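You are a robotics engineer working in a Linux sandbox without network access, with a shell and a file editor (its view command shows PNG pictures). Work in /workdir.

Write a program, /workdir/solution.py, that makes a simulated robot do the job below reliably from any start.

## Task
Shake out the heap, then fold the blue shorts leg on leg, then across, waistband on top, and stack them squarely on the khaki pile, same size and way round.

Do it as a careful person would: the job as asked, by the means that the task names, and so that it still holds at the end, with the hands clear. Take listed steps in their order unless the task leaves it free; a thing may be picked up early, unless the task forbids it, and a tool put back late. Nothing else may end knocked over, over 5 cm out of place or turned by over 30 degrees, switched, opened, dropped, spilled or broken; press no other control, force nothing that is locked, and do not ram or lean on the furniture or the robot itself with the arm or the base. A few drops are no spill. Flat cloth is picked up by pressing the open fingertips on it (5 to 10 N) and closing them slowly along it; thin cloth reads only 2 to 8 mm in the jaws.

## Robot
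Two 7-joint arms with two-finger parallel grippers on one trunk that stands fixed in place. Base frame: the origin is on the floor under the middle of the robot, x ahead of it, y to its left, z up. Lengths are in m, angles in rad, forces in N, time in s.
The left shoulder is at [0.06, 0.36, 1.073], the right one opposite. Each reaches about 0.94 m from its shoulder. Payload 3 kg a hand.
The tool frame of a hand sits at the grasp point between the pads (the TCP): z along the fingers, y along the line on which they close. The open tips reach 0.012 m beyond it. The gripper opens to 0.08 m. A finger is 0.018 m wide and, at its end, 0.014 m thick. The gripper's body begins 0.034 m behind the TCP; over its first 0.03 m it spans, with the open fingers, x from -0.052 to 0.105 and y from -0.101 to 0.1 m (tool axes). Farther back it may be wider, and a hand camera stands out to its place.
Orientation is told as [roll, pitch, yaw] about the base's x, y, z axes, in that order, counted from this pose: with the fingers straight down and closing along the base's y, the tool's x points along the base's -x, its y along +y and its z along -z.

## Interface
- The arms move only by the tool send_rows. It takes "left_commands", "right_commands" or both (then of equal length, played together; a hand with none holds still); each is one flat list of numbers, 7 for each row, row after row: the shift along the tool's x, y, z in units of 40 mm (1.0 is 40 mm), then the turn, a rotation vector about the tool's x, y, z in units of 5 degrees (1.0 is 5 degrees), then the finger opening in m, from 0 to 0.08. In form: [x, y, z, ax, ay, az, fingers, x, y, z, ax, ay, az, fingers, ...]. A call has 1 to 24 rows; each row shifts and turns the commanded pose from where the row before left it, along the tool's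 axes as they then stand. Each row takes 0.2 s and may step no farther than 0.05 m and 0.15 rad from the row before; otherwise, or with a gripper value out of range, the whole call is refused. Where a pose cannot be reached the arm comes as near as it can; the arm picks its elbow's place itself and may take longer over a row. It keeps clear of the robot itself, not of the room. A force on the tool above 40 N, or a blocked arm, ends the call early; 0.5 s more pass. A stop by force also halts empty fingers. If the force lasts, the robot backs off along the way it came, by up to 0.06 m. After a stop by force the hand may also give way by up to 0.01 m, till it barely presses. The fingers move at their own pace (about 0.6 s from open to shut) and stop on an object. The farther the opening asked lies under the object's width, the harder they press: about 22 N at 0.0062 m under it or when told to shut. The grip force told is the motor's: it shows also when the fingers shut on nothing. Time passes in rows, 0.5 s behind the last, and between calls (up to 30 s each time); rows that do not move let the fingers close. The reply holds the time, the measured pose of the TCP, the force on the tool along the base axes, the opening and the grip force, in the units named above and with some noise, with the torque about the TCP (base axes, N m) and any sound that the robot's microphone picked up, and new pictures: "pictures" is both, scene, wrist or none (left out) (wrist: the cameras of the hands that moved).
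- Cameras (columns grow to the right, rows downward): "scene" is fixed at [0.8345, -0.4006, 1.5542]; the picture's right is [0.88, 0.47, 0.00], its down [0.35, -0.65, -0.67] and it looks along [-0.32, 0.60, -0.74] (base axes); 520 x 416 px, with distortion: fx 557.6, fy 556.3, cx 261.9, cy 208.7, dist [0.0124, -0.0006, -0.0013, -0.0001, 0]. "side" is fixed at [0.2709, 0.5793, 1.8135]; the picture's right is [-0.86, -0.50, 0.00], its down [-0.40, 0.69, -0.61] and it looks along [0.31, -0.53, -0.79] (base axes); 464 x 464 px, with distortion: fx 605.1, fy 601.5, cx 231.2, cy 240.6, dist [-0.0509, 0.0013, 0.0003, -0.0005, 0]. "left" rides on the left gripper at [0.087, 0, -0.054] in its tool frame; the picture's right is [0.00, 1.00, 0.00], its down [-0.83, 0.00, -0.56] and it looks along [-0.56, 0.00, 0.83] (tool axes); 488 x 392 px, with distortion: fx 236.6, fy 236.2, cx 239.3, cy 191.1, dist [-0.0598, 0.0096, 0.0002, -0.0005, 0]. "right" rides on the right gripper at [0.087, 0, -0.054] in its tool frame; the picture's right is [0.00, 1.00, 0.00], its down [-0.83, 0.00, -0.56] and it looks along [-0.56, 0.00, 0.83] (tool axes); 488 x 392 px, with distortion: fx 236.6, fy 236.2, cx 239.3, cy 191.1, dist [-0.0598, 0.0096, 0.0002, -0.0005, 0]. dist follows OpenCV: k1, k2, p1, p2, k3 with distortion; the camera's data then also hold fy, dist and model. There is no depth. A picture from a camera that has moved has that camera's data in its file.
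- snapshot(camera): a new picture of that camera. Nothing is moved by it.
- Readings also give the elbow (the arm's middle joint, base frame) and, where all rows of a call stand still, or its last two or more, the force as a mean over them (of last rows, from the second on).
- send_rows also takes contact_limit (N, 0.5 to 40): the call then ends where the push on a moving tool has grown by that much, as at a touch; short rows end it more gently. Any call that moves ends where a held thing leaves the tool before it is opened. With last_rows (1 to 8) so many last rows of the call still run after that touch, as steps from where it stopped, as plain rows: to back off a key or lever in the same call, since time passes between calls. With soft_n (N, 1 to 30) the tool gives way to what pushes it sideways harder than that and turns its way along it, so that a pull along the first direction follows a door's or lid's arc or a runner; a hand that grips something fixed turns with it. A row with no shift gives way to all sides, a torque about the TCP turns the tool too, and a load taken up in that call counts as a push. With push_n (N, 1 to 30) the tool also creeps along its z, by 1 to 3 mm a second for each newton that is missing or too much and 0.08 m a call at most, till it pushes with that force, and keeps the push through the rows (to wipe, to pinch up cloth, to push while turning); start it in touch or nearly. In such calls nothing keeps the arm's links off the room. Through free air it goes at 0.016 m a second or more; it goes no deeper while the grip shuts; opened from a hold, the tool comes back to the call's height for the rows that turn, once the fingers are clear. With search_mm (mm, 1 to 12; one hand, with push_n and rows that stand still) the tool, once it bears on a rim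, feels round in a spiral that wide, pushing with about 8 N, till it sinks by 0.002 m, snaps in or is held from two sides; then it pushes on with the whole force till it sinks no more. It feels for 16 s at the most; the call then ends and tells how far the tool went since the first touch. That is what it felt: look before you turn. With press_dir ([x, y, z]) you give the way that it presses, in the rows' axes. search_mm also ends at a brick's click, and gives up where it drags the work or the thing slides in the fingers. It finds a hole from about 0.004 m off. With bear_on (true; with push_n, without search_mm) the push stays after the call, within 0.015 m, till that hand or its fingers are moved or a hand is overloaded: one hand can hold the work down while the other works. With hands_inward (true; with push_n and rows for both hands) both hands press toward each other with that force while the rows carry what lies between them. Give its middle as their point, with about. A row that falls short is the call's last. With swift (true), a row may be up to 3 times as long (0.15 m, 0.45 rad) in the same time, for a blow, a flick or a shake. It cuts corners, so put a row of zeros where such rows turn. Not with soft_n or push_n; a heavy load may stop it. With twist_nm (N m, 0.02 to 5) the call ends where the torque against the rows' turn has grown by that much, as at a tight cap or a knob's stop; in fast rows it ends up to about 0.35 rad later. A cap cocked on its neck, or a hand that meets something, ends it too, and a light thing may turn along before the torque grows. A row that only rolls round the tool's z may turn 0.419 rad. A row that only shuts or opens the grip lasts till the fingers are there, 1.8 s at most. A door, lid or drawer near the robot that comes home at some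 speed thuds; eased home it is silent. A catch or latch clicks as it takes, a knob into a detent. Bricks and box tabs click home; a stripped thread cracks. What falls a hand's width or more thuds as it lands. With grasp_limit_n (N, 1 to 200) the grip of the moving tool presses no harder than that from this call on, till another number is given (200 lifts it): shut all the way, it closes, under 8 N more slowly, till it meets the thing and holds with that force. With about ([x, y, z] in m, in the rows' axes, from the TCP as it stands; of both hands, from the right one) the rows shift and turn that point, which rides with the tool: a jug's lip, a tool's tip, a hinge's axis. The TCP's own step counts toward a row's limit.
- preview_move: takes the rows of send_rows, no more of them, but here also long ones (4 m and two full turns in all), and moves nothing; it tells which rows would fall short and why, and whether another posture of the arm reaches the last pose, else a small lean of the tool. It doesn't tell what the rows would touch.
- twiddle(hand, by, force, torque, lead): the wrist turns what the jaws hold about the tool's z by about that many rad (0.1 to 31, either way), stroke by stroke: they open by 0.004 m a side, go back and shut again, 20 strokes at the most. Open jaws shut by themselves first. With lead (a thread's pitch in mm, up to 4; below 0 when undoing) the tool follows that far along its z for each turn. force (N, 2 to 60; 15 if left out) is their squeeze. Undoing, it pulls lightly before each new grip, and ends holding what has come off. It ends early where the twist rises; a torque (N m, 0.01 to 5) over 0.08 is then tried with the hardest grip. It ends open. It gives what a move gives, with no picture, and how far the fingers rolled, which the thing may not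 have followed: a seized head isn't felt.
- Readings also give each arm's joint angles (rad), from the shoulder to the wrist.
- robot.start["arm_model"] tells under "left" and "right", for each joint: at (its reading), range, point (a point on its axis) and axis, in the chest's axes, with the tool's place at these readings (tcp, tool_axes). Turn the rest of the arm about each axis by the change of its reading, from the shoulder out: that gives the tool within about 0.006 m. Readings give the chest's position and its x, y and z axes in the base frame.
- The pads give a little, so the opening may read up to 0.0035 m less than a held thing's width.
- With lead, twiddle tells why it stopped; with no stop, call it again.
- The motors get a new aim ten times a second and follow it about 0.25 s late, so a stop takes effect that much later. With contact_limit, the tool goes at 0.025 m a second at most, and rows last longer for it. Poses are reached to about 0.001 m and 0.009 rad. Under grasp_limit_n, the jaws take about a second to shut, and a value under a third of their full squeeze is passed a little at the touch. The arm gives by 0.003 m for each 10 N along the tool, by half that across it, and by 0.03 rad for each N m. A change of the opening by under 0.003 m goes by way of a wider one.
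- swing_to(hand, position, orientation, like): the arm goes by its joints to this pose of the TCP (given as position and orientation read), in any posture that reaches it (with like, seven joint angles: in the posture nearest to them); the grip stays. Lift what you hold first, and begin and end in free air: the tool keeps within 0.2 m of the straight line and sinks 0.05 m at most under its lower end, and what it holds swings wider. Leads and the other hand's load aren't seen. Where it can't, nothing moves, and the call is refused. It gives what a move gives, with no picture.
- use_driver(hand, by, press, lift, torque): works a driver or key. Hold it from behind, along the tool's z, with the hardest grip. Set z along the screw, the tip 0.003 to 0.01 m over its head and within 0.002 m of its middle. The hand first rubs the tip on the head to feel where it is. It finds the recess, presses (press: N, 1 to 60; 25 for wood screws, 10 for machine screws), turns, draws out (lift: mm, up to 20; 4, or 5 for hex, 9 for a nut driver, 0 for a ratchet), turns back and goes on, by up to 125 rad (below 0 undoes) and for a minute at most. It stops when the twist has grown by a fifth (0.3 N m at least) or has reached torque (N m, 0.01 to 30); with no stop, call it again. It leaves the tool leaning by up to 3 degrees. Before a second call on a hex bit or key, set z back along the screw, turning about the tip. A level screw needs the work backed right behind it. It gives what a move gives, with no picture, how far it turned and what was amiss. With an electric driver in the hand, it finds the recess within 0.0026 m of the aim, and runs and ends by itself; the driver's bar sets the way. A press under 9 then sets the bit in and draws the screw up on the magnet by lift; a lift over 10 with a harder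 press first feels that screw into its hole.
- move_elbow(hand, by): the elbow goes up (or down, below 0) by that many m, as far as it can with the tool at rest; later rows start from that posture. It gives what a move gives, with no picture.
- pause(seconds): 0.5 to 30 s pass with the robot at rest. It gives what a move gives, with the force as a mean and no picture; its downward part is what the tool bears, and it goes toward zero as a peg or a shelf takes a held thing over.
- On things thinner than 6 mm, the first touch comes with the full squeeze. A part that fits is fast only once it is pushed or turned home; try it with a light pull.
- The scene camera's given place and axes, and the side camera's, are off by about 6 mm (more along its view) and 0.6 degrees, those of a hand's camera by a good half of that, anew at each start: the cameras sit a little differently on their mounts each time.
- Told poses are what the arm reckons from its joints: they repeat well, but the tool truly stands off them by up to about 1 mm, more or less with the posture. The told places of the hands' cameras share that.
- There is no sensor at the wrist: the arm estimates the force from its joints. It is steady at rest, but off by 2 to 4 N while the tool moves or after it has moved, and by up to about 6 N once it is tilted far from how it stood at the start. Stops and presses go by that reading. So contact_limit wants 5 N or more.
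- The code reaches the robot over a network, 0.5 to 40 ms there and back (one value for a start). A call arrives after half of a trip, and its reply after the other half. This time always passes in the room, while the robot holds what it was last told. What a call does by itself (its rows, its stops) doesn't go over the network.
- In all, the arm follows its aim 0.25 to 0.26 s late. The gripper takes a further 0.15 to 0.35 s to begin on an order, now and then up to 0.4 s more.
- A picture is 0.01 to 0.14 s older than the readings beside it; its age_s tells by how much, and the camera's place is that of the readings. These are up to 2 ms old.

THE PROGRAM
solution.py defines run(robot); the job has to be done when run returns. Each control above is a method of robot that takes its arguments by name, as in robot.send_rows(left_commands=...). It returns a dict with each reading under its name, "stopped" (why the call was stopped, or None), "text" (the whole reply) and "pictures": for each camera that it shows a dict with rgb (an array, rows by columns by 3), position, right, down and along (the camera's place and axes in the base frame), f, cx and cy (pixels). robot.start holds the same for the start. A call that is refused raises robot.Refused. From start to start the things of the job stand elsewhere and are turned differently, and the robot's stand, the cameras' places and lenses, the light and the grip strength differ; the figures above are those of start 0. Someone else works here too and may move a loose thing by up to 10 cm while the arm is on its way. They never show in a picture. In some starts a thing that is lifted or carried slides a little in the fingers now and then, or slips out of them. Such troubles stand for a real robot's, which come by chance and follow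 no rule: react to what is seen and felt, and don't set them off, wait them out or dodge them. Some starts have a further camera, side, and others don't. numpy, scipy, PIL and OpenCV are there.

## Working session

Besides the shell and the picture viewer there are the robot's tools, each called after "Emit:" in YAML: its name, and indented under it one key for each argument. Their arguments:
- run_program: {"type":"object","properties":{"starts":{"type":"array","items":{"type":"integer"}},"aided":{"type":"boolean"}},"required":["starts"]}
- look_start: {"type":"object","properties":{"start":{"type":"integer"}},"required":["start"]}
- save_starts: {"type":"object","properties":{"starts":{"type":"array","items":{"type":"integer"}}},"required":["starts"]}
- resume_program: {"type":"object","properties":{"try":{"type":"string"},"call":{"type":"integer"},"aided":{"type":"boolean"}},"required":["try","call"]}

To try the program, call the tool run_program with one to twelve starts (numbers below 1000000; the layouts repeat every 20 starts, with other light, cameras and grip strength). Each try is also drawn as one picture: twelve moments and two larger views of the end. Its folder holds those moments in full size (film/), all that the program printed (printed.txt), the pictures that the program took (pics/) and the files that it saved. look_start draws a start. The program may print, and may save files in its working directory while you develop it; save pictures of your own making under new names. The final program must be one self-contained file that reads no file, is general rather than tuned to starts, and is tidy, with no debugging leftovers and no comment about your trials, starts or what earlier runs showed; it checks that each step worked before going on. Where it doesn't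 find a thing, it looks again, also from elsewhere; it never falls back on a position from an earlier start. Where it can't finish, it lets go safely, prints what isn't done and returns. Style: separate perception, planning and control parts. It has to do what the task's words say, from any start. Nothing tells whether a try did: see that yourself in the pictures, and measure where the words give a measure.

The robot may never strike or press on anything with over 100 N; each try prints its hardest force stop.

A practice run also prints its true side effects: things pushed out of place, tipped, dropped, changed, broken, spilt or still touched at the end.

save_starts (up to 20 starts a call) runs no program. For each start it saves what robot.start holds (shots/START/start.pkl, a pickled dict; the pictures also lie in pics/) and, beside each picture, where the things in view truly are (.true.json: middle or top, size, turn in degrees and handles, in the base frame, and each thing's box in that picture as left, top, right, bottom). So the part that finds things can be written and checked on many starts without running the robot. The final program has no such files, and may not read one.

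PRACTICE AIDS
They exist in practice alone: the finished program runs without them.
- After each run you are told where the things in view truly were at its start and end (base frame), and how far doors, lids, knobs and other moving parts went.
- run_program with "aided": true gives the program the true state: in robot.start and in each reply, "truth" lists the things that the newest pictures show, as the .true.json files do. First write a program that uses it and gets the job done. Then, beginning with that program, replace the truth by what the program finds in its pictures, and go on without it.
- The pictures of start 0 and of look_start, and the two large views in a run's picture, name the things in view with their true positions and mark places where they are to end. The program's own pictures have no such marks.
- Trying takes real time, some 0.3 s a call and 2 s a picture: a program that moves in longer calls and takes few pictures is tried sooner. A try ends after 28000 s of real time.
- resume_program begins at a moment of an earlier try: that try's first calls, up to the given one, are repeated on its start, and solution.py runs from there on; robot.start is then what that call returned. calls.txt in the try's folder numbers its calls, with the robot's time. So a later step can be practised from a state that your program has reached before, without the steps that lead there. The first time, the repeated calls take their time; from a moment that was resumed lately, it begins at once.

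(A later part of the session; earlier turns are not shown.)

```bash
cd /workdir; cat src/b_see.py
```

```text
# ======================================================================================
# Perception
# ======================================================================================

CELL = 0.002
GRID_CORNER = np.array([0.18, -0.30])
GRID = np.stack(np.meshgrid(np.arange(420), np.arange(620), indexing="ij"), -1) * CELL + GRID_CORNER
ON_TABLE = (GRID[..., 0] > TABLE_NEAR + 0.015) & (GRID[..., 1] > TABLE_RIGHT + 0.015)
SPREAD_AREA = 0.175
BLUE_COLDNESS, KHAKI_COLDNESS = 0.35, 0.11
FINGERS_IN_PICTURE = np.array([[0, 392], [0, 360], [105, 245], [168, 245], [168, 325], [110, 362],
                               [375, 362], [312, 325], [312, 245], [380, 245], [488, 360], [488, 392]])


def project(picture, points):
    """The pixels of points in the base frame; points behind the camera land outside the picture."""
    axes = np.array([picture["right"], picture["down"], picture["along"]], float)
    local = (points - np.array(picture["position"])) @ axes.T
    depth = np.maximum(local[..., 2], 1e-6)
    x, y = np.clip(local[..., 0] / depth, -3, 3), np.clip(local[..., 1] / depth, -3, 3)
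    k1, k2, p1, p2, k3 = picture.get("dist", [0.0] * 5)
    r2 = np.minimum(x * x + y * y, 4.0)
    radial = 1 + r2 * (k1 + r2 * (k2 + r2 * k3))
    u = picture["f"] * (x * radial + 2 * p1 * x * y + p2 * (r2 + 2 * x * x)) + picture["cx"]
    v = picture.get("fy", picture["f"]) * (y * radial + p1 * (r2 + 2 * y * y) + 2 * p2 * x * y) + picture["cy"]
    return u.astype(np.float32), v.astype(np.float32)


def largest_patch(mask):
    """The connected part of a mask that covers most of the table, with its specks and small holes closed."""
    mask = cv2.morphologyEx(mask.astype(np.uint8), cv2.MORPH_OPEN, np.ones((3, 3), np.uint8))
    count, labels = cv2.connectedComponents(mask)
    sizes = np.bincount(labels[ON_TABLE], minlength=count + 1)[1:]
    if sizes.max() * CELL ** 2 < 0.001:
        return np.zeros(mask.shape, bool)
    patch = (labels == 1 + sizes.argmax()).astype(np.uint8)
    _, gaps = cv2.connectedComponents(1 - cv2.morphologyEx(patch, cv2.MORPH_CLOSE, np.ones((3, 3), np.uint8)))
    return (gaps == 0) | (np.bincount(gaps.ravel())[gaps] * CELL ** 2 < 0.002)


def sample(field, points, order=1):
    return map_coordinates(field, ((points - GRID_CORNER) / CELL).T, order=order, mode="nearest")


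class Fit(NamedTuple):
    frame: Frame
    typical: float
    worst: float


class Silhouette:
    """What a thing covers, seen from above, and the part of the table about which nothing is known."""

    def __init__(self, mask, hidden):
        self.points = GRID[mask]
        self.area = len(self.points) * CELL ** 2
        inside = cv2.distanceTransform(mask.astype(np.uint8), cv2.DIST_L2, cv2.DIST_MASK_PRECISE)
        outside = cv2.distanceTransform((~mask).astype(np.uint8), cv2.DIST_L2, cv2.DIST_MASK_PRECISE)
        self.distance = np.where(mask, 0.5 - inside, np.minimum(outside - 0.5, 500)) * CELL
        self.hidden = cv2.dilate(hidden.astype(np.uint8), np.ones((7, 7), np.uint8))
        self.rim = GRID[mask & (inside < 1.5) & (self.hidden == 0)]

    @property
    def middle(self):
        return self.points.mean(0)

    def tip(self, toward, near=None, within=0.07):
        """The point that lies farthest in a direction, of all points or of those near a place."""
        points = self.points
        if near is not None:
            points = points[np.linalg.norm(points - near, axis=1) < within]
        if not len(points):
            raise Setback("a corner of the shorts is not where their outline puts it")
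        reach = points @ unit(toward)
        front = points[reach > reach.max() - 0.003]
        return front[np.linalg.norm(front - np.median(front, 0), axis=1).argmin()]

    def inward(self, point):
        """The direction from a point on the rim into the cloth around it."""
        return unit(self.points[np.linalg.norm(self.points - point, axis=1) < 0.06].mean(0) - point)

    def cover(self, point, radius):
        """The share of a disc that is covered."""
        return np.sum(np.linalg.norm(self.points - point, axis=1) < radius) * CELL ** 2 / (np.pi * radius ** 2)

    def edge(self, start, toward):
        """Where a straight line from a point on the cloth leaves the cloth."""
        line = start + np.arange(0, 0.45, 0.001)[:, None] * unit(toward)
        return line[np.argmax(sample(self.distance, line) > 0)]

    def fit(self, outline, guess):
        """Shifts and turns an outline from a guess until it lies on the rim."""
        def placed(pose):
            return Frame(pose[:2], pose[2]).to_base(outline)

        pose = np.r_[guess.origin, guess.heading]
        for scale in (0.02, 0.004):
            shown = sample(self.hidden, placed(pose), order=0) == 0
            if shown.mean() < 0.3:
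                return Fit(guess, np.inf, np.inf)
            pose = least_squares(lambda p: sample(self.distance, placed(p)[shown]), pose, loss="cauchy",
                                 f_scale=scale, x_scale=[0.01, 0.01, 0.05], max_nfev=30).x
        misses = np.abs(sample(self.distance, placed(pose)[shown]))
        return Fit(Frame(pose[:2], wrap(pose[2])), misses.mean(), misses.max())

    def fit_whole(self, shape, headings):
        """The best fit of a closed shape; cloth outside the shape counts as a miss too."""
        outline = along_outline(shape)
        polygon = np.float32(shape)
        moments = cv2.moments(polygon)
        middle = np.array([moments["m10"], moments["m01"]]) / moments["m00"]
        guesses = [Frame(Frame(self.middle, heading).to_base(-middle), heading) for heading in headings]
        best = min((self.fit(outline, guess) for guess in guesses), key=lambda fit: fit.typical)
        beyond = [-cv2.pointPolygonTest(polygon, (float(x), float(y)), True)
                  for x, y in best.frame.to_own(self.rim[::3])]
        return best._replace(worst=max([best.worst] + beyond))


class View:
    """The pictures of the hand cameras, laid flat on the table at a height, or at one for each cell.

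    Colour is told by how much colder it is than the wood of the table, which cancels a camera's cast.
    """

    def __init__(self, pictures, height=TABLE_Z + 0.004):
        plane = np.dstack([GRID, np.broadcast_to(height, GRID.shape[:2])])
        nearest = np.full(GRID.shape[:2], np.inf)
        self.coldness = np.zeros(GRID.shape[:2], np.float32)
        for picture in pictures:
            rgb = cv2.GaussianBlur(picture["rgb"].astype(np.float32), (0, 0), 0.8)
            clear = cv2.fillPoly(np.ones(rgb.shape[:2], np.uint8), [FINGERS_IN_PICTURE], 0)
            u, v = project(picture, plane)
            shown = cv2.remap(clear, u, v, cv2.INTER_NEAREST) > 0
            if not (shown & ON_TABLE).any():
                continue
            warmth = cv2.remap((rgb[..., 0] - rgb[..., 2]) / (rgb[..., 0] + rgb[..., 2] + 10), u, v,
                               cv2.INTER_LINEAR, borderMode=cv2.BORDER_REPLICATE)
            distance = np.linalg.norm(plane - np.array(picture["position"]), axis=-1)
            better = shown & (distance < nearest)
            self.coldness[better] = np.percentile(warmth[shown & ON_TABLE], 80) - warmth[better]
            nearest[better] = distance[better]
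        self.seen = np.isfinite(nearest)
        self.blue = largest_patch(self.coldness > BLUE_COLDNESS)
        self.shorts = Silhouette(self.blue, ~self.seen)

    def pile(self):
        hidden = ~self.seen | (cv2.dilate(self.blue.astype(np.uint8), np.ones((5, 5), np.uint8)) > 0)
        return Silhouette(largest_patch(ON_TABLE & ~hidden & (self.coldness > KHAKI_COLDNESS)), hidden)


def beside_pile(pile, points):
    """How far points are from the pile's footprint; zero on it."""
    return np.linalg.norm(np.maximum(np.abs(pile.to_own(points)) - PILE_HALF_SIZE, 0), axis=-1)


def draped_height(pile):
    """The height of the rim of a pack that lies on the pile, on the table or across both."""
    return TABLE_Z + 0.01 + (PILE_TOP - TABLE_Z) * np.clip(1 - beside_pile(pile, GRID) / 0.08, 0, 1)


def find_pile(view, last=None):
    """The frame of the pile's top garment, or None; the last known frame helps when it is part covered."""
    pile = view.pile()
    if pile.area < 0.015:
        return None
    if last is not None and pile.area < 0.055:
        fit = pile.fit(along_outline(FOLDED_SHAPE), last)
    else:
        fit = pile.fit_whole(FOLDED_SHAPE, np.radians(np.arange(-180, 180, 30)))
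    return fit.frame if fit.typical < 0.008 else None


def find_flat(shorts, leeway):
    """The frame of shorts that lie spread out with the waistband away from the robot, or None."""
    if shorts.area < SPREAD_AREA:
        return None
    fit = shorts.fit_whole(FLAT_SHAPE, [0.0])
    return fit.frame if fit.typical < 0.007 * leeway and fit.worst < 0.028 * leeway else None


def is_tucked(shorts):
    """Whether spread shorts lack so much of their length that the waistband must be folded over."""
    middle = shorts.middle
    return shorts.edge(middle + 0.1 * X_AXIS, X_AXIS)[0] - shorts.tip(-X_AXIS)[0] < 0.44


def find_half(shorts):
    """The frame of shorts that lie leg on leg, or None."""
    if not 0.085 < shorts.area < 0.135:
        return None
    fit = shorts.fit_whole(HALF_SHAPE, [0.0])
    return fit.frame if fit.typical < 0.008 and fit.worst < 0.045 else None


def find_pack(shorts):
    """The frame of shorts that are folded like those on the pile, or None."""
    if not 0.05 < shorts.area < 0.095:
        return None
    fit = shorts.fit_whole(FOLDED_SHAPE, np.radians([-20, 0, 20]))
    return fit.frame if fit.typical < 0.012 and fit.worst < 0.04 else None


def find_waistband(shorts, facing):
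    """The left and right end of a bare waistband on the side of the shorts that faces that way, or None."""
    for turn, spread in np.radians([(0, 30), (12, 30), (-12, 30), (0, 18), (12, 18), (-12, 18)]):
        ends = sorted((shorts.tip(direction(facing + turn + side * spread)) for side in (1, -1)), key=lambda end: -end[1])
        chord = np.linspace(*ends, 40)
        straight = np.abs(sample(shorts.distance, chord)).max() < 0.028
        pointed = all(shorts.cover(end, 0.045) < 0.44 for end in ends)
        if straight and pointed and 0.30 < np.linalg.norm(ends[0] - ends[1]) < 0.41:
            return ends
    return None


def find_diagonal(shorts):
    """The left and right hem corner of shorts that were laid down by a hem and a waist corner, or None.

    The free hem corner then lies nearest to the robot, more than a side seam's length from the held one.
    """
    near = shorts.tip(-X_AXIS)
    left, right = (shorts.tip(direction(side * np.radians(55))) for side in (1, -1))
    corners = max((left, near), (near, right), key=lambda pair: np.linalg.norm(pair[0] - pair[1]))
    return corners if shorts.area > 0.08 and np.linalg.norm(corners[0] - corners[1]) > 0.53 else None


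def edge_errors(shorts, pile):
    """How far the far, left, near and right edge of the shorts lie outside those of the pile."""
    own = pile.to_own(shorts.points)
    return np.r_[np.percentile(own, 99.9, axis=0), -np.percentile(own, 0.1, axis=0)] - np.tile(PILE_HALF_SIZE, 2)
```

```bash
cd /workdir; cat src/c_plan.py
```

```text
# ======================================================================================
# Planning
# ======================================================================================

WORK_Y = 0.135
LEAST_REACH = 0.335
EASY_REACH = 0.775
FULL_REACH = 0.912
LOW_HANG, HIGH_HANG = 1.02, 1.13
HEM_SPAN = 0.585
WAIST_SPAN = 0.345
# Lays as (x, height, lean). Shorts held by their hems hang down by a length that varies, so that lay starts out flat.
WAIST_LAY = [(0.30, 0.47, 0), (0.30, 0.39, 0), (0.68, 0.08, 10), (0.76, 0.025, 15)]
HEM_LAY = [(0.29, 0.50, 0), (0.43, 0.39, 0), (0.71, 0.09, 10), (0.79, 0.025, 15)]
CROSS_FOLD = 0.266
LAY_TRAVEL = 0.25
FOLD_HOLD = np.array([-0.110, 0.111])
FOLD_SPAN = 0.2
PILE_TURN_RADIUS = 0.33


class Way(NamedTuple):
    """A waypoint of one hand; what is left out stays as it is."""
    position: Optional[np.ndarray] = None
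    rotation: Optional[np.ndarray] = None
    opening: Optional[float] = None


class Pinch(NamedTuple):
    """Open fingertips set on the cloth, how far the hand shifts while they close, and how much lower the
    cloth may lie than planned."""
    position: np.ndarray
    rotation: np.ndarray
    opening: float
    shift: np.ndarray
    doubt: float


class PileSide(NamedTuple):
    """A straight side of the pile in its own frame, and how far a hand that pushes there leans back."""
    middle: tuple
    slant: float
    lean: float


LEFT_SIDE = PileSide((0.0, 0.158), np.radians(-1.5), 0.0)
RIGHT_SIDE = PileSide((-0.025, -0.147), np.radians(-6), 20.0)


def reach_of(hand, point):
    return np.linalg.norm(point[:2] - SHOULDER[hand])


def nearer_hand(point):
    return "left" if point[1] > WORK_Y else "right"


def above(hand, position, height):
    """A place over a position, moved out a little where the elbow would have to fold too far."""
    lack = max(0.0, LEAST_REACH - reach_of(hand, position)) * min(1.0, height / 0.07)
    return position + at(lack * unit(position[:2] - SHOULDER[hand]), height)


def camera_out(hand):
    """The yaw at which the fingers close along x and the camera is on the hand's own side."""
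    return -SIDE[hand] * np.pi / 2


def outward(hand, point, degrees):
    return leaning(upright(camera_out(hand)), np.asarray(point[:2]) - SHOULDER[hand], degrees)


def in_step(*poses):
    """The paths of both hands from a series of poses of the pair."""
    return {hand: [pose[hand] for pose in poses] for hand in HANDS}


def level_rotation(hand, point, yaw):
    """Leans as far as the reach asks, about the closing line only, so that both tips touch together."""
    axis = upright(yaw)[:2, 0]
    gain = axis @ unit(point - SHOULDER[hand])
    lack = max(0.0, reach_of(hand, point) - EASY_REACH)
    degrees = np.degrees(np.arcsin(min(1.0, lack / 0.17 / max(abs(gain), 0.3))))
    return leaning(upright(yaw), axis * (1 if gain > 0 else -1), min(degrees, 42 if gain < 0 else 30))


def plan_pinch(point, rotation, opening, pile, thickness, shift=(0.0, 0.0)):
    tips = point + np.outer([-1, 1], rotation[:2, 1]) * (opening / 2 + 0.007)
    height = thickness + (PILE_TOP if beside_pile(pile, tips).min() < 0.02 else TABLE_Z)
    position = at(point - FINGERTIP * rotation[:2, 2], height + FINGERTIP + 0.0025)
    return Pinch(position, rotation, opening, at(shift, 0.0), height - TABLE_Z)


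def plan_edge_pinch(hand, edge, inward, bite, yaw_near, pile, thickness, overhang=0.008):
    """The inner finger keeps its place on the cloth while the outer one brings the edge to it."""
    inward = unit(inward)
    point = edge + inward * (bite - overhang) / 2
    rotation = level_rotation(hand, point, wrap(angle_of(inward) - np.pi / 2, yaw_near, np.pi))
    opening = bite + overhang
    return plan_pinch(point, rotation, opening, pile, thickness, inward * (opening / 2 - 0.003))


def on_table(point):
    return point[0] > TABLE_NEAR + 0.045 and point[1] > TABLE_RIGHT + 0.025


def plan_tip_pinch(hand, shorts, tip, pile, thickness, bite=0.025):
    """The fingers close across a tip of the cloth, farther in if it hangs over the table's edge."""
    inward = shorts.inward(tip)
    points = (tip + depth * inward for depth in np.arange(bite, bite + 0.06, 0.005))
    point = next((point for point in points if on_table(point) and reach_of(hand, point) < 0.81), None)
    if point is None:
        return None
    yaw = wrap(angle_of(inward), camera_out(hand), np.pi)
    return plan_pinch(point, level_rotation(hand, point, yaw), 0.06, pile, thickness)


def plan_first_pinch(shorts, pile, misses, corner=None):
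    """The hand and the pinch for a known corner, or else for the most outlying tip that can be reached."""
    tips = sorted((shorts.tip(direction(angle)) for angle in np.radians(np.arange(0, 360, 15))),
                  key=lambda tip: -np.linalg.norm(tip - shorts.middle))
    options = [] if corner is None else [(corner, 0.025)]
    options += [(tip, 0.035 + 0.015 * misses) for tip in tips] + [(point, 0.0) for point in shorts.points[::200]]
    for tip, bite in options:
        hand = nearer_hand(tip)
        pinch = plan_tip_pinch(hand, shorts, tip, pile, 0.02, bite)
        if pinch:
            return hand, pinch
    raise Setback("no part of the shorts is in reach")


def plan_hang(hand, shake):
    """Lifts the shorts clear, then draws them to the hand's own side so that their lowest tip trails out."""
    side = SIDE[hand]
    top = np.array([0.48, WORK_Y - side * 0.03, 1.52])
    touch = np.array([0.50, WORK_Y - side * 0.13, 1.43])
    end = np.array([0.50, WORK_Y + side * 0.26, LOW_HANG if shake else HIGH_HANG])
    lift = [Way(top, outward(hand, top, 55))]
    jolts = [Way(top - [0, 0, drop]) for drop in (0.13, 0, 0.13, 0)] if shake else []
    return lift, jolts, [Way(touch, outward(hand, touch, 47)), Way(end, upright(camera_out(hand)))]


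def plan_tail_pinch(hand, shorts, pile):
    """The pinch for the trailing tip of shorts that the other hand holds up."""
    side = SIDE[hand]
    tip = shorts.tip(side * Y_AXIS)
    inward = shorts.inward(tip)
    point = tip + 0.025 * inward
    if not (TABLE_NEAR + 0.05 < point[0] < 0.72 and TABLE_RIGHT + 0.02 < point[1] < 0.45):
        raise Setback("the tip of the shorts does not lie free on the table")
    yaw = camera_out(hand) + side * np.clip(side * wrap(angle_of(inward) - camera_out(hand)), -0.6, 0.9)
    return plan_pinch(point, level_rotation(hand, point, yaw), 0.06, pile, 4 * LAYER)


def plan_waist_pinches(shorts, ends, pile):
    """The outer fingers stand just beyond the waistband, so that none of it is left to flop over."""
    pinches = {}
    for hand, end, other in zip(HANDS, ends, ends[::-1]):
        along = unit(other - end)
        inward = np.array([-along[1], along[0]])
        inward *= np.sign(inward @ (shorts.middle - end))
        point = shorts.edge(end + 0.02 * (along + inward), -inward) + 0.019 * inward
        yaw = wrap(angle_of(along), camera_out(hand))
        pinches[hand] = plan_pinch(point, level_rotation(hand, point, yaw), 0.05, pile, 2 * LAYER)
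    return pinches


def spread_pose(x, y, z, span, lean=0.0):
    return {hand: Way(np.array([x, y + SIDE[hand] * span / 2, z]), leaning(upright(camera_out(hand)), X_AXIS, lean))
            for hand in HANDS}


def plan_shake(y, z, span):
    """Flaps the hanging shorts to and fro, then from side to side, which opens edges that have curled in."""
    strokes = 2 * [(0.07, 0.0, 0.05), (-0.03, 0.0, -0.04)] + 2 * [(0.0, 0.06, 0.02), (0.0, -0.06, -0.02)]
    strokes += [(0.16, 0.0, 0.04), (-0.02, 0.0, 0.0), (0.16, 0.0, 0.04), (0.0, 0.0, 0.0)]
    return in_step(*(spread_pose(0.42 + dx, y + dy, z + dz, span) for dx, dy, dz in strokes))


def plan_spread_lay(profile, y, span):
    """Sets the lower edge down at the table's near side and lays the rest away from the robot."""
    return in_step(*(spread_pose(x, y, TABLE_Z + height, span, lean) for x, height, lean in profile))


def is_in_reach(flat):
    return abs(flat.heading) < np.radians(10) and np.abs(flat.origin - [0.80, WORK_Y]).max() < 0.04


def plan_leg_fold(shorts, flat, pile):
    """Pinches at the left hip and the left hem corner, and where each hand sets its part down."""
    ahead, left = flat.ahead, flat.left
    hip_line = flat.to_base([min(-0.09, 0.71 - flat.origin[0]), 0.0])
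    hips = [shorts.edge(hip_line, side * left) for side in (1, -1)]
    hems = [shorts.tip(side * left - ahead, flat.to_base([-0.46, side * 0.30])) for side in (1, -1)]
    pinches = {"left": plan_edge_pinch("left", hips[0], -left, 0.03, 0.0, pile, 2 * LAYER),
               "right": plan_edge_pinch("right", hems[0], ahead - left, 0.04, np.radians(225), pile, 2 * LAYER, 0.0)}
    goals = {"left": Way(at(hips[1] + 0.028 * left, TABLE_Z + 0.03), leaning(upright(flat.heading), left + 0.6 * ahead, 14)),
             "right": Way(at(hems[1] + 0.018 * ahead + 0.022 * left, TABLE_Z + 0.035),
                          leaning(upright(flat.heading + np.radians(135)), ahead + left, 25))}
    return pinches, goals


def plan_arc(start, goal, steps=16):
    height = 0.42 * np.linalg.norm(goal.position - start.position)
    shares = (1 - np.cos(np.linspace(0, np.pi, steps + 1)[1:])) / 2
    return [Way(start.position + share * (goal.position - start.position)
                + [0, 0, height * max(np.sin(np.pi * share), 0.0) ** 0.8],
                blend(start.rotation, goal.rotation, share)) for share in shares]


def fold_pose(line, span, heights, forward, splay):
    """Both hands on the cross fold, the right one at the line's origin; splayed so that the forearms stay apart."""
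    pose = {}
    for hand, y, z, tilt, spread in zip(HANDS, (span, 0.0), heights, forward, splay):
        rotation = leaning(upright(line.heading + camera_out(hand)), -SIDE[hand] * line.left, spread)
        pose[hand] = Way(at(line.to_base([0.0, y]), z), leaning(rotation, line.ahead, tilt))
    return pose


def plan_cross_pinches(shorts, half, pile):
    """Wide pinches through all layers, near both ends of the line of the cross fold."""
    middle = half.to_base([-CROSS_FOLD, -0.12])
    rotations = fold_pose(half, 0.0, (0, 0), (0, 0), (6, 11))
    return {hand: plan_pinch(shorts.edge(middle, SIDE[hand] * half.left) - SIDE[hand] * 0.037 * half.left,
                             rotations[hand].rotation, 0.076, pile, 4 * LAYER, SIDE[hand] * 0.003 * half.ahead)
            for hand in HANDS}


def plan_fold_pinches(shorts, pack, pile):
    """Pinches that take a finished pack up again by its fold."""
    rotations = fold_pose(pack, 0.0, (0, 0), (0, 0), (6, 11))
    pinches = {}
    for hand, y in zip(HANDS, (FOLD_HOLD[1], FOLD_HOLD[1] - FOLD_SPAN + 0.01)):
        rim = shorts.edge(pack.to_base([-0.06, y]), -pack.ahead)
        pinches[hand] = plan_pinch(rim + 0.014 * pack.ahead, rotations[hand].rotation, 0.05, pile, 10 * LAYER, 0.02 * pack.ahead)
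    return pinches


def plan_cross_lift(line, span):
    higher = Frame(line.to_base([0.025, 0.0]), line.heading)
    return in_step(fold_pose(line, span, (0.87, 0.87), (0, 0), (8, 11)),
                   fold_pose(higher, span, (1.09, 1.09), (10, 10), (12, 12)))


def plan_cross_lay(span, pile, hold):
    """Carries the hanging pack over the far side of the pile and lays it toward the robot.

    The hold is where the left hand is to end, in the pile's frame.
    """
    def pose(out, height, forward):
        line = Frame(pile.to_base(hold + [out, -span]), pile.heading)
        return fold_pose(line, span, (PILE_TOP + height,) * 2, forward, (8, 15))

    carry = in_step(pose(LAY_TRAVEL - 0.05, 0.32, (35, 45)), pose(LAY_TRAVEL, 0.30, (45, 55)))
    lay = in_step(pose(LAY_TRAVEL, 0.255, (45, 55)), pose(0.19, 0.18, (45, 50)), pose(0.115, 0.12, (35, 42)),
                  pose(0.04, 0.06, (20, 33)), pose(0.0, 0.036, (15, 30)))
    return carry, lay


def lay_reach(pile):
    """How far the right arm has to stretch to lay the pack on a pile."""
    return max(reach_of("right", pile.to_base(FOLD_HOLD + [out, -FOLD_SPAN])) + margin
               for out, margin in ((LAY_TRAVEL, 0.0), (0.0, 0.045)))


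def plan_stacking_place(pile):
    """The nearest place to slide the pile to that the right arm can lay the pack on; a turn shortens the way."""
    turn = np.clip(np.radians(-14) - pile.heading, np.radians(-28), 0.0)
    way = direction(pile.heading + turn / 2 - np.pi / 2)
    for distance in np.arange(0.02, 0.4, 0.005):
        place = Frame(pile.origin + distance * way, pile.heading + max(turn, -distance / PILE_TURN_RADIUS))
        if lay_reach(place) < FULL_REACH - 0.017:
            break
    return place


def plan_pile_push(pile, goal, side):
    """The way down beside the pile, the push along an arc and the shift back from it, for both open fingertips.

    A hand that leans back keeps its body clear of what lies on the pile.
    """
    def inward(frame):
        return direction(frame.heading + side.slant - np.copysign(np.pi / 2, side.middle[1]))

    def pose(frame, gap=0.0, lift=0.0):
        rotation = leaning(upright(frame.heading + side.slant - np.pi / 2), inward(frame), side.lean)
        tip = at(frame.to_base(side.middle) - (FINGER_HALF_WIDTH + gap) * inward(frame),
                 TABLE_Z + 0.005 + FINGER_HALF_WIDTH * np.sin(np.radians(side.lean)) + lift)
        return Way(tip - FINGERTIP * rotation[:, 2], rotation, OPEN)

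    chord, turn = goal.origin - pile.origin, wrap(goal.heading - pile.heading)
    bulge = turn / 2 * np.array([chord[1], -chord[0]])
    arc = [Frame(pile.origin + share * chord + share * (1 - share) * bulge, pile.heading + share * turn)
           for share in np.linspace(0, 1, 9)]
    return [pose(pile, 0.03, lift) for lift in (0.14, 0.04, 0.0)], [pose(frame) for frame in arc], -0.03 * inward(goal)


def is_clear_of(shorts, pile):
    """Whether the shorts leave room for a hand at the right side of the pile."""
    return beside_pile(pile, shorts.points).min() > 0.08
```

```bash
cd /workdir; cat src/d_ctl.py
```

```text
# ======================================================================================
# Control
# ======================================================================================

ROWS_PER_CALL = 24
PLAIN_STEP, PLAIN_TURN, SWIFT_TURN = 0.048, 0.145, 0.3
EMPTY_GAP = 0.0012
SWING_HEIGHT = TABLE_Z + 0.2
HOME = {hand: Way(np.array([0.46, SIDE[hand] * 0.3, 1.12]), upright()) for hand in HANDS}
HOME_JOINTS = (0.0, -0.3, 0.0, 2.3, 0.0, 1.1, 0.0)


class Unreached(Setback):
    """An arm stopped short of its path."""


class Arms:
    """Turns waypoints into rows, and watches that the arms follow them and keep hold."""

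    def __init__(self, robot):
        self.robot = robot
        self.reading = robot.start
        self.aim = {hand: self.measured(hand, OPEN) for hand in HANDS}
        self.holding = set()

    def measured(self, hand, opening):
        rotation = Rotation.from_euler("xyz", self.reading[hand + "_orientation"]).as_matrix() @ FINGERS_DOWN
        return Way(np.array(self.reading[hand + "_position"]), rotation, opening)

    def position(self, hand):
        return self.aim[hand].position

    def gap(self, hand):
        return self.reading[hand + "_finger_gap"]

    def span(self):
        return np.linalg.norm(self.position("left") - self.position("right"))

    def move(self, paths, step=PLAIN_STEP, **options):
        """Plays the paths together, or as far as a touch that was asked for."""
        turn = PLAIN_TURN
        if step > PLAIN_STEP:
            turn, options = SWIFT_TURN, dict(options, swift=True)
        poses = self._interpolate(paths, step, turn)
        while any(poses.values()):
            stop = self._send({hand: ways[:ROWS_PER_CALL] for hand, ways in poses.items()}, options)
            if stop is None:
                poses = {hand: ways[ROWS_PER_CALL:] for hand, ways in poses.items()}
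            elif "left the tool" in stop:
                row = int(re.search(r"row (\d+)", stop)[1])
                poses = self._interpolate({hand: ways[row - 1:] for hand, ways in poses.items()}, step, turn)
            elif "contact_limit" in options:
                return
            else:
                raise Unreached(stop)

    def travel(self, goals):
        """Takes empty hands through free air, one at a time if they get in each other's way."""
        for hand in goals:
            if self._twisted(hand):
                with suppress(Unreached):
                    self._swing(hand, HOME[hand])
        for group in [tuple(goals)] + [(hand,) for hand in goals]:
            with suppress(Unreached):
                self.move({hand: self._route(hand, goals[hand]) for hand in group}, 0.1)
            if all(self._is_at(hand, goal) for hand, goal in goals.items()):
                return
        for hand, goal in goals.items():
            if not self._is_at(hand, goal):
                self._swing(hand, goal)

    def pinch(self, pinches, push=6):
        """Presses the open fingertips on the cloth and closes them slowly along it."""
        self.move({hand: [Way(above(hand, pinch.position, lift), pinch.rotation, pinch.opening)
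                          for lift in (0.07, 0.02, 0.005, 0.0)] for hand, pinch in pinches.items()}, 0.08)
        for hand, pinch in pinches.items():
            if pinch.doubt > 0.012:
                self.move({hand: [Way(pinch.position - [0, 0, pinch.doubt])]}, contact_limit=5)
        closing = {hand: [Way(), Way()] + [Way(self.position(hand) + share * pinch.shift, None, (1 - share) * pinch.opening)
                                           for share in np.linspace(0, 1, 7)[1:]]
                   for hand, pinch in pinches.items()}
        try:
            self.move(closing, push_n=push)
        except Unreached:
            self.move({hand: [Way(opening=0.0), Way()] for hand in pinches})
        self.holding |= set(pinches)
        self._check_holds()

    def push(self, hand, descent, stroke, retreat):
        """Sets the fingers down beside a thing, feeling whether they land on it, and pushes it along."""
        self.move({hand: descent[:-1]}, 0.08)
        try:
            self.move({hand: descent[-1:]}, contact_limit=10)
            if self.position(hand)[2] > descent[-1].position[2] + 0.005:
                raise Setback("the fingers did not get down beside the pile")
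            self.move({hand: stroke}, 0.02)
        finally:
            self.move({hand: [Way(self.position(hand) + at(retreat, lift)) for lift in (0.004, 0.12)]})

    def let_go(self, retreats, opening=0.05):
        """Opens the hands, draws them out of the cloth by the given level shifts and lifts them."""
        self.holding -= set(retreats)
        paths = {}
        for hand, retreat in retreats.items():
            out = self.position(hand) + at(retreat, 0.008)
            paths[hand] = [Way(opening=opening), Way(out), Way(out + [0, 0, 0.035]), Way(above(hand, out, 0.1), None, OPEN)]
        if paths:
            with suppress(Unreached):
                self.move(paths)

    def pictures(self, hands):
        return [self.robot.snapshot(camera=hand)["pictures"][hand] for hand in hands]

    def _is_at(self, hand, goal):
        real = self.measured(hand, None)
        return (np.linalg.norm(real.position - goal.position) < 0.012
                and Rotation.from_matrix(real.rotation.T @ goal.rotation).magnitude() < 0.08)

    def _twisted(self, hand):
        """Whether the arm has drifted into a posture that leaves its joints little room."""
        angles = self.reading[hand + "_joint angles"]
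        return max(abs(angles[0]), abs(angles[2]), abs(angles[4])) > 1.4

    def _route(self, hand, goal):
        """Rises before it crosses the table, and makes a wide turn by way of the middle of the wrist's range."""
        here, rotation, _ = self.aim[hand]
        risen = above(hand, here, max(0.0, TABLE_Z + 0.12 - here[2]))
        wide = Rotation.from_matrix(rotation.T @ goal.rotation).magnitude() > 2.5
        between = upright(camera_out(hand)) if wide else blend(rotation, goal.rotation, 0.5)
        return [Way(risen), Way((risen + goal.position) / 2, between), goal]

    def _swing(self, hand, goal):
        """Goes by the joints, from well above the table, into the posture that the arm began with."""
        here = self.position(hand)
        if here[2] < SWING_HEIGHT:
            with suppress(Unreached):
                self.move({hand: [Way(at(here[:2] + 0.3 * (goal.position - here)[:2], SWING_HEIGHT + 0.01))]}, 0.08)
        angles = Rotation.from_matrix(goal.rotation @ FINGERS_DOWN).as_euler("xyz")
        try:
            self.reading = self.robot.swing_to(hand=hand, position=goal.position.tolist(), orientation=angles.tolist(),
                                               like=list(HOME_JOINTS))
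        except self.robot.Refused as refusal:
            raise Unreached(f"the {hand} arm finds no way: {refusal}") from refusal
        self.aim[hand] = self.measured(hand, self.aim[hand].opening)

    def _interpolate(self, paths, step, turn):
        poses = {hand: [self.aim[hand]] for hand in paths}
        for index in range(max(map(len, paths.values()))):
            legs = {}
            for hand, path in paths.items():
                start, way = poses[hand][-1], path[index] if index < len(path) else Way()
                legs[hand] = start, Way(*(old if new is None else new for old, new in zip(start, way)))
            count = int(np.ceil(max(max(np.linalg.norm(end.position - start.position) / step,
                                        Rotation.from_matrix(start.rotation.T @ end.rotation).magnitude() / turn, 1)
                                    for start, end in legs.values())))
            for hand, (start, end) in legs.items():
                poses[hand] += [Way(start.position + share * (end.position - start.position),
                                    blend(start.rotation, end.rotation, share), end.opening)
                                for share in np.arange(1, count + 1) / count]
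        return {hand: ways[1:] for hand, ways in poses.items()}

    def _send(self, poses, options):
        commands = {}
        for hand, ways in poses.items():
            rows = []
            for before, after in zip([self.aim[hand]] + ways, ways):
                shift = before.rotation.T @ (after.position - before.position) / 0.04
                turn = Rotation.from_matrix(before.rotation.T @ after.rotation).as_rotvec(degrees=True) / 5
                rows += [*shift, *turn, after.opening]
            commands[hand + "_commands"] = [float(value) for value in rows]
        try:
            self.reading = self.robot.send_rows(**commands, **options)
        except self.robot.Refused as refusal:
            raise Unreached(f"a move was refused: {refusal}") from refusal
        stop = self.reading["stopped"]
        behind = [hand for hand, ways in poses.items() if not self._follow(hand, ways[-1], stop, options.get("push_n"))]
        self._check_holds()
        if behind and not stop:
            raise Unreached(f"the {behind[0]} arm fell short of its path")
        return str(stop) if stop else None

    def _follow(self, hand, way, stop, push):
        """Notes where the hand is now commanded to be, and tells whether it got where it was sent."""
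        real = self.measured(hand, way.opening)
        if push:
            self.aim[hand] = real._replace(position=real.position + 0.0003 * push * real.rotation[:, 2])
            return True
        arrived = self._is_at(hand, way)
        self.aim[hand] = way if arrived and not stop else real
        return arrived

    def _check_holds(self):
        """Layers that settle in the jaws can pass for a loss, so only the opening counts."""
        lost = {hand for hand in self.holding if self.gap(hand) < EMPTY_GAP}
        if lost:
            self.holding -= lost
            raise Setback(f"the {' and the '.join(sorted(lost))} hand holds no cloth")
```

```bash
cd /workdir; cat src/e_job.py; cat src/z_harness.py; cat dev/stop1.py; cat dev/half.py
```

```text
# ======================================================================================
# The job
# ======================================================================================

TIME_LIMIT = 1500.0
MOST_STEPS = 120
HEM_TAIL = 0.42
LONGEST_TAIL = 0.48
EDGE_INSIDE, EDGE_OUTSIDE, SIZE_TOLERANCE = 0.023, 0.014, 0.025
SURVEY = {"left": Way(np.array([0.44, 0.33, 1.17]), leaning(upright(), -X_AXIS, 8), OPEN),
          "right": Way(np.array([0.44, -0.02, 1.17]), leaning(upright(), -X_AXIS, 8), OPEN)}
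PARKED = {"left": Way(np.array([0.42, 0.52, 1.10]), upright(), OPEN),
          "right": Way(np.array([0.42, -0.25, 1.10]), upright(), OPEN)}
LOOKOUTS = [("left", (0.58, 0.58)), ("left", (0.60, 0.80)), ("right", (0.58, -0.12)), ("left", (0.68, 0.25))]


class Stage(IntEnum):
    """The state that the last step has set out to bring the shorts into."""
    HEAP, LAID, FLAT, HALF, PACK, STACKED = range(6)


class Lost(Exception):
    """A thing is not to be seen from anywhere."""


class Job:
    """Each step checks what the one before it left, does its part and returns the step to go on with."""

    def __init__(self, robot):
        self.arms = Arms(robot)
        self.pile = None
        self.stage = Stage.HEAP
        self.misses = 0
        self.pile_home = None
        self.lays = []

    def run(self):
        step = self.assess
        for _ in range(MOST_STEPS):
            try:
                step = step()
            except Setback as setback:
                print(f"Setback: {setback}.")
                step = self.recover()
            except Lost as lost:
                print(f"Giving up: {lost}.")
                break
            if step is None:
                return True
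            if self.arms.reading["clock"] > TIME_LIMIT and self.stage < Stage.PACK:
                break
        return False

    def assess(self):
        """Takes the shorts on from the state that they are seen to be in."""
        shorts = self.survey()
        if self.stage >= Stage.HALF and (half := find_half(shorts)):
            return self.fold_across(shorts, half) if lay_reach(self.pile) < FULL_REACH else self.fetch_pile()
        if self.pile_home:
            return self.return_pile() if is_clear_of(shorts, self.pile) else self.move_aside(shorts)
        if self.stage >= Stage.FLAT and shorts.area > SPREAD_AREA:
            return self.assess_spread(shorts)
        if self.stage >= Stage.LAID and len(self.lays) < 6:
            if shorts.area > 0.11 and (ends := find_waistband(shorts, np.pi)):
                return self.spread_by_waistband(shorts, ends)
            if self.lays[-1:] == ["tips"] and (corners := find_diagonal(shorts)):
                return self.spread_by_hems(shorts, corners)
        return self.pick_up(shorts)

    def assess_spread(self, shorts):
        """Folds spread shorts or lays them anew; a slight pleat that outlasts several shakes is let pass."""
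        tries = self.lays.count("waistband")
        flat = find_flat(shorts, leeway=1.0 if tries < 2 else 1.5)
        if flat and is_in_reach(flat):
            return self.fold_legs(shorts, flat)
        if is_tucked(shorts) and tries < 4:
            return self.spread_by_hems(shorts, [shorts.tip(direction(side * np.radians(135))) for side in (1, -1)])
        if tries < 4 and (ends := find_waistband(shorts, 0.0)):
            return self.spread_by_waistband(shorts, ends)
        return self.pick_up(shorts)

    # Looking

    def note_pile(self, picture):
        self.pile = find_pile(View([picture], PILE_TOP), self.pile) or self.pile

    def look_at(self, hand, place):
        pose = Way(np.array([place[0] - 0.04, place[1], 1.12]), leaning(upright(), -X_AXIS, 12), OPEN)
        self.arms.travel({OTHER[hand]: PARKED[OTHER[hand]], hand: pose})
        return self.arms.pictures([hand])[0]

    def survey(self):
        """The shorts, seen by both hands; what is not found at once is looked for from other places."""
        self.arms.travel(SURVEY)
        pictures = self.arms.pictures(HANDS)
        self.note_pile(pictures[0])
        shorts = View(pictures).shorts
        for hand, place in LOOKOUTS:
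            if shorts.area and self.pile:
                break
            pictures.append(self.look_at(hand, place))
            self.note_pile(pictures[-1])
            shorts = View(pictures).shorts
        if not shorts.area or not self.pile:
            raise Lost(f"the {'khaki pile is' if shorts.area else 'blue shorts are'} not to be seen")
        return shorts

    def look_at_tail(self, holder):
        """The trailing shorts, and how far out their tip lies from under the hand that holds them."""
        shorts = View(self.arms.pictures([OTHER[holder]])).shorts
        if not shorts.area:
            raise Setback("the hanging shorts are not in view")
        return shorts, abs(shorts.tip(-SIDE[holder] * Y_AXIS)[1] - self.arms.position(holder)[1])

    # Shaking out

    def take_hold(self, shorts, corner=None):
        hand, pinch = plan_first_pinch(shorts, self.pile, self.misses % 3, corner)
        self.stage = Stage.HEAP
        self.arms.travel({OTHER[hand]: PARKED[OTHER[hand]], hand: Way(above(hand, pinch.position, 0.14), pinch.rotation)})
        self.arms.pinch({hand: pinch})

    def pick_up(self, shorts):
        """Shorts that were laid down by two tips have a corner nearest to the robot, which is the best hold."""
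        corner = shorts.tip(-X_AXIS) if self.stage == Stage.LAID and len(self.lays) < 6 else None
        if corner is None:
            self.lays = []
        self.take_hold(shorts, corner)
        return self.shake_out(by_corner=corner is not None)

    def shake_out(self, by_corner=False):
        """Hands the shorts over by their lowest tip until they hang by two far corners, and lays them down."""
        holder, = self.arms.holding
        self.stage = Stage.HEAP
        for handover in range(4):
            picker = OTHER[holder]
            shorts, tail = self.hang(holder, shake=handover == 0 and not by_corner)
            self.arms.pinch({picker: plan_tail_pinch(picker, shorts, self.pile)})
            if by_corner or handover == 3 or (tail > HEM_TAIL and self.arms.position(holder)[2] > LOW_HANG + 0.05):
                break
            self.hand_over(holder, picker)
            holder = picker
        self.misses = 0
        return self.lay_by_tips("tips")

    def hang(self, holder, shake):
        """Lets the shorts hang from one hand, trails them on the table and looks at them with the other."""
        picker = OTHER[holder]
        lift, jolts, trail = plan_hang(holder, shake)
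        here = self.arms.position(holder)
        rise = Way(at([np.clip(here[0], 0.42, 0.58), here[1]], max(here[2], 1.0)))
        self.arms.move({holder: [rise] + lift, picker: [PARKED[picker]]}, 0.09)
        if jolts:
            self.arms.move({holder: jolts}, 0.14)
        lookout = Way(np.array([0.42, WORK_Y + SIDE[picker] * 0.23, 1.05]))
        self.arms.move({holder: trail, picker: [Way(), lookout]}, 0.07)
        shorts, tail = self.look_at_tail(holder)
        if tail > LONGEST_TAIL:
            here = self.arms.position(holder)
            self.arms.move({holder: [Way(at(here, max(HIGH_HANG, here[2] + 0.05)))]})
            shorts, tail = self.look_at_tail(holder)
        return shorts, tail

    def hand_over(self, holder, picker):
        """The hands come nearer to each other while one rises, so that the cloth is never pulled taut."""
        self.arms.move({picker: [Way(self.arms.position(picker) + [0, 0, 0.2])],
                        holder: [Way(at(self.arms.position(holder)[:2] - SIDE[holder] * 0.03 * Y_AXIS, 1.0))]}, 0.08)
        self.arms.holding.discard(holder)
        self.arms.move({holder: [Way(opening=OPEN), Way(), Way(self.arms.position(holder) + [0, 0, 0.08])]})

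    def spread_by_hems(self, shorts, corners):
        pinches = {hand: plan_tip_pinch(hand, shorts, corner, self.pile, 3 * LAYER) for hand, corner in zip(HANDS, corners)}
        if None in pinches.values():
            return self.pick_up(shorts)
        self.arms.pinch(pinches)
        return self.lay_by_tips("hems")

    def lay_by_tips(self, kind):
        span = min(self.arms.span(), HEM_SPAN)
        self.arms.move(in_step(spread_pose(0.42, WORK_Y + 0.03, 1.27, span - 0.02)), 0.08)
        self.stage = Stage.LAID
        return self.shake_and_lay(kind, HEM_LAY, WORK_Y + 0.03, span)

    def spread_by_waistband(self, shorts, ends):
        self.stage = Stage.FLAT
        self.arms.pinch(plan_waist_pinches(shorts, ends, self.pile))
        span = min(self.arms.span(), WAIST_SPAN - 0.04)
        self.arms.move({hand: [Way(above(hand, self.arms.position(hand), 0.12))] for hand in HANDS}, 0.08)
        self.arms.move(in_step(spread_pose(0.42, WORK_Y, 1.27, span)), 0.08)
        self.arms.move(in_step(spread_pose(0.42, WORK_Y, 1.27, WAIST_SPAN)), contact_limit=5)
        return self.shake_and_lay("waistband", WAIST_LAY, WORK_Y + 0.005, max(span, self.arms.span() - 0.008))

    def shake_and_lay(self, kind, profile, y, span):
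        self.arms.move(plan_shake(y, 1.27, span), 0.14)
        self.arms.move(plan_spread_lay(profile, y, span))
        self.arms.let_go({hand: 0.012 * X_AXIS for hand in HANDS})
        self.lays.append(kind)
        return self.assess

    # Folding

    def fold_legs(self, shorts, flat):
        self.stage = Stage.HALF
        pinches, goals = plan_leg_fold(shorts, flat, self.pile)
        self.arms.travel({"left": Way(at(pinches["left"].position, 0.98) - [0.04, 0, 0], upright()),
                          "right": Way(np.array([0.37, 0.20, 0.98]), upright(2.2))})
        self.arms.pinch(pinches)
        self.arms.move({hand: plan_arc(self.arms.aim[hand], goals[hand]) for hand in HANDS}, 0.08)
        self.arms.let_go({"left": -0.025 * flat.left, "right": -0.02 * (flat.left + flat.ahead)}, 0.035)
        return self.assess

    def fold_across(self, shorts, half):
        self.pinch_fold(plan_cross_pinches(shorts, half, self.pile))
        self.lays = []
        return self.lay_pack(half.heading, FOLD_HOLD)

    def pinch_fold(self, pinches):
        self.arms.travel({hand: Way(at(pinch.position, 1.0) + [-0.03, SIDE[hand] * 0.04, 0], pinch.rotation)
                          for hand, pinch in pinches.items()})
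        self.arms.pinch(pinches, push=9)

    # Stacking

    def fetch_pile(self):
        self.pile_home = self.pile_home or self.pile
        self.slide_pile(plan_stacking_place(self.pile), LEFT_SIDE)
        return self.assess

    def slide_pile(self, goal, side):
        descent, stroke, retreat = plan_pile_push(self.pile, goal, side)
        self.arms.travel({"right": PARKED["right"], "left": descent[0]})
        self.arms.push("left", descent, stroke, retreat)
        self.pile = goal

    def lay_pack(self, heading, hold):
        span = self.arms.span()
        self.arms.move(plan_cross_lift(Frame(self.arms.position("right")[:2], heading), span))
        self.stage = Stage.PACK
        carry, lay = plan_cross_lay(span, self.pile, hold)
        self.arms.move(carry)
        self.arms.move(lay, 0.04)
        self.arms.let_go({hand: -0.012 * self.pile.ahead for hand in HANDS})
        self.lays.append("pack")
        return self.check_stack

    def look_at_pile(self):
        """What lies on the pile."""
        picture = self.look_at("left", self.pile.origin)
        self.note_pile(picture)
        return View([picture], draped_height(self.pile)).shorts

    def check_stack(self):
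        """Lays a pack again that is in good shape but does not lie squarely on the pile."""
        shorts = self.look_at_pile()
        pack = find_pack(shorts)
        if pack is None:
            return self.start_over("The pack is out of shape.")
        errors = edge_errors(shorts, self.pile)
        print("Far, left, near and right edge beyond the pile's, in mm:", np.round(errors * 1000))
        size_error = np.abs(errors[:2] + errors[2:]).max()
        if -EDGE_INSIDE < errors.min() and errors.max() < EDGE_OUTSIDE and size_error < SIZE_TOLERANCE:
            self.stage = Stage.STACKED
            return self.return_pile
        if len(self.lays) > 2 or size_error > SIZE_TOLERANCE + 0.01:
            return self.start_over("The pack does not match the pile.")
        if lay_reach(self.pile) > FULL_REACH:
            return self.start_over("The pile has left the right arm's reach.")
        self.pinch_fold(plan_fold_pinches(shorts, pack, self.pile))
        return self.lay_pack(pack.heading, pack.to_own(self.arms.position("left")[:2]))

    def return_pile(self):
        """Slides the pile back to where it stood; under a pack that lies squarely, its place is that of the pack."""
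        for _ in range(4):
            if not self.pile_home or self.pile.to_own(self.pile_home.origin)[1] < 0.015:
                break
            try:
                self.slide_pile(self.pile_home, RIGHT_SIDE)
            except Setback as setback:
                print(f"Setback: {setback}.")
            shorts = self.look_at_pile()
            if self.stage == Stage.STACKED:
                self.pile = find_pack(shorts) or self.pile
        self.pile_home = None
        return None if self.stage == Stage.STACKED else self.assess

    def move_aside(self, shorts):
        """Takes spoilt shorts away from the pile."""
        self.take_hold(shorts)
        self.put_down()
        return self.assess

    # Setbacks

    def start_over(self, reason):
        print(reason)
        self.stage = Stage.HALF
        return self.assess

    def recover(self):
        """Frees the hands, but for one that has the shorts in the air, and tells the step to go on with."""
        arms = self.arms
        self.misses += 1
        aloft = [hand for hand in HANDS if hand in arms.holding and arms.position(hand)[2] > TABLE_Z + 0.1]
        with suppress(Setback):
            arms.let_go({hand: np.zeros(2) for hand in HANDS if hand not in aloft[:1] and arms.aim[hand].opening < OPEN})
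        if arms.holding and self.misses % 3 and not self.pile_home:
            return self.shake_out
        self.put_down()
        return {Stage.PACK: self.check_stack, Stage.STACKED: self.return_pile}.get(self.stage, self.assess)

    def put_down(self):
        """Lays whatever is still held on the right side of the table."""
        for hand in tuple(self.arms.holding):
            here = self.arms.position(hand)
            places = [(np.clip(here[0], 0.45, 0.6), here[1], 1.25), (0.62, 0.02, 1.3), (0.62, 0.02, 1.1), (0.5, 0.02, 0.86)]
            self.stage = Stage.HEAP
            with suppress(Setback):
                self.arms.travel({OTHER[hand]: PARKED[OTHER[hand]]})
                self.arms.move({hand: [Way(np.array(place), outward(hand, place, 25)) for place in places]})
            self.arms.let_go({hand: np.zeros(2)})

    def finish(self):
        self.put_down()
        with suppress(Setback):
            self.return_pile()
        with suppress(Setback):
            self.arms.travel(PARKED)


def run(robot):
    job = Job(robot)
    done = job.run()
    job.finish()
    print("Done: the shorts lie folded on the khaki pile." if done else
          "Not done: the shorts do not lie neatly folded on the khaki pile.")


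# ---- development harness ----
import time, pickle, builtins
_log = open('log.txt', 'a', buffering=1)
_state = dict(n=0, k=0, T=None, K=None)
def print(*a):
    builtins.print(*a); builtins.print('>>', *a, file=_log)
class _Spy:
    def __init__(s, r):
        s._r = r; s.start = r.start; s.Refused = r.Refused; s._note(r.start)
    def _note(s, o):
        for t in o.get('truth', []):
            if 'blue' in t['name']:
                if t != _state['T']: builtins.print('   T', t['own_corners'], 'neck', t['neck'], 'open', t['lies_open'], 'top', t['top_z'], file=_log)
                _state['T'] = t
            elif 'khaki' in t['name'] and t['centre'][2] > 0.766: _state['K'] = t
    def __getattr__(s, name):
        def f(**kw):
            t = time.time(); _state['n'] += 1
            L = getattr(s._r, name)(**kw)
            if name != 'snapshot':
                nr = len(kw.get('left_commands', kw.get('right_commands', []))) // 7
                builtins.print(f"#{_state['n']} {name[:4]} {nr}r real {time.time()-t:.0f} t {L['clock']} L{L['left_position']} g{L['left_finger_gap']} F{L['left_wrist_force']} R{L['right_position']} g{L['right_finger_gap']} F{L['right_wrist_force']}", file=_log)
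                builtins.print('   q', L['left_joint angles'], L['right_joint angles'], file=_log)
                for l in L['text'].split('\n'):
                    if not l.startswith(('left', 'right', 'chest', 'clock', 'taken', 'stops so')): builtins.print('    |', l[:300], file=_log)
            s._note(L)
            return L
        return f
_pictures = Arms.pictures
def _pics(self, hands):
    out = _pictures(self, hands); _state['k'] += 1
    pickle.dump(dict(pics=dict(zip(hands, out)), truth=_state['T'], khaki=_state['K'], call=_state['n']), open(f"k{_state['k']:02d}_{_state['step']}.pkl", 'wb'))
    builtins.print('KEEP', _state['k'], _state['step'], 'after call', _state['n'], file=_log)
    return out
Arms.pictures = _pics
def _wrap(name):
    f = getattr(Job, name)
    def g(self, *a, **k):
        _state['step'] = name.replace('_', '') + (self.stage.name if name == 'assess' else ''); builtins.print('STEP', name, 'after call', _state['n'], 't', self.arms.reading['clock'], file=_log)
        if name != 'assess': builtins.print('step', name, round(self.arms.reading['clock']))
        if _STOP(name, self): raise Lost('dev stop')
        return f(self, *a, **k)
    g.__name__ = name; setattr(Job, name, g)
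for _n in ('assess', 'pick_up', 'shake_out', 'spread_by_hems', 'spread_by_waistband', 'fold_legs', 'fold_across', 'fetch_pile', 'check_stack', 'return_pile', 'move_aside'): _wrap(_n)
_jrun = Job.run
def _jr(self):
    if self.arms.reading['clock'] > 1 and _RESUME: _RESUME(self)
    return _jrun(self)
Job.run = _jr
_RESUME = None
_run = run
def run(robot):
    _run(_Spy(robot))
_STOP = lambda name, job: False
def _STOP(name, job):
    t = job.arms.reading['clock']
    if name == 'check_stack': _state['stacked'] = True
    if name in ('pick_up', 'spread_by_waistband', 'spread_by_hems') and _state.get('stacked'): return True
    return t > dict(pick_up=230, shake_out=250, spread_by_hems=290, spread_by_waistband=330, fold_legs=370, fold_across=400).get(name, 480)
def _RESUME(job): job.stage = Stage.HALF
def _STOP(name, job): return name in ('pick_up', 'move_aside') or job.arms.reading['clock'] > 260
```

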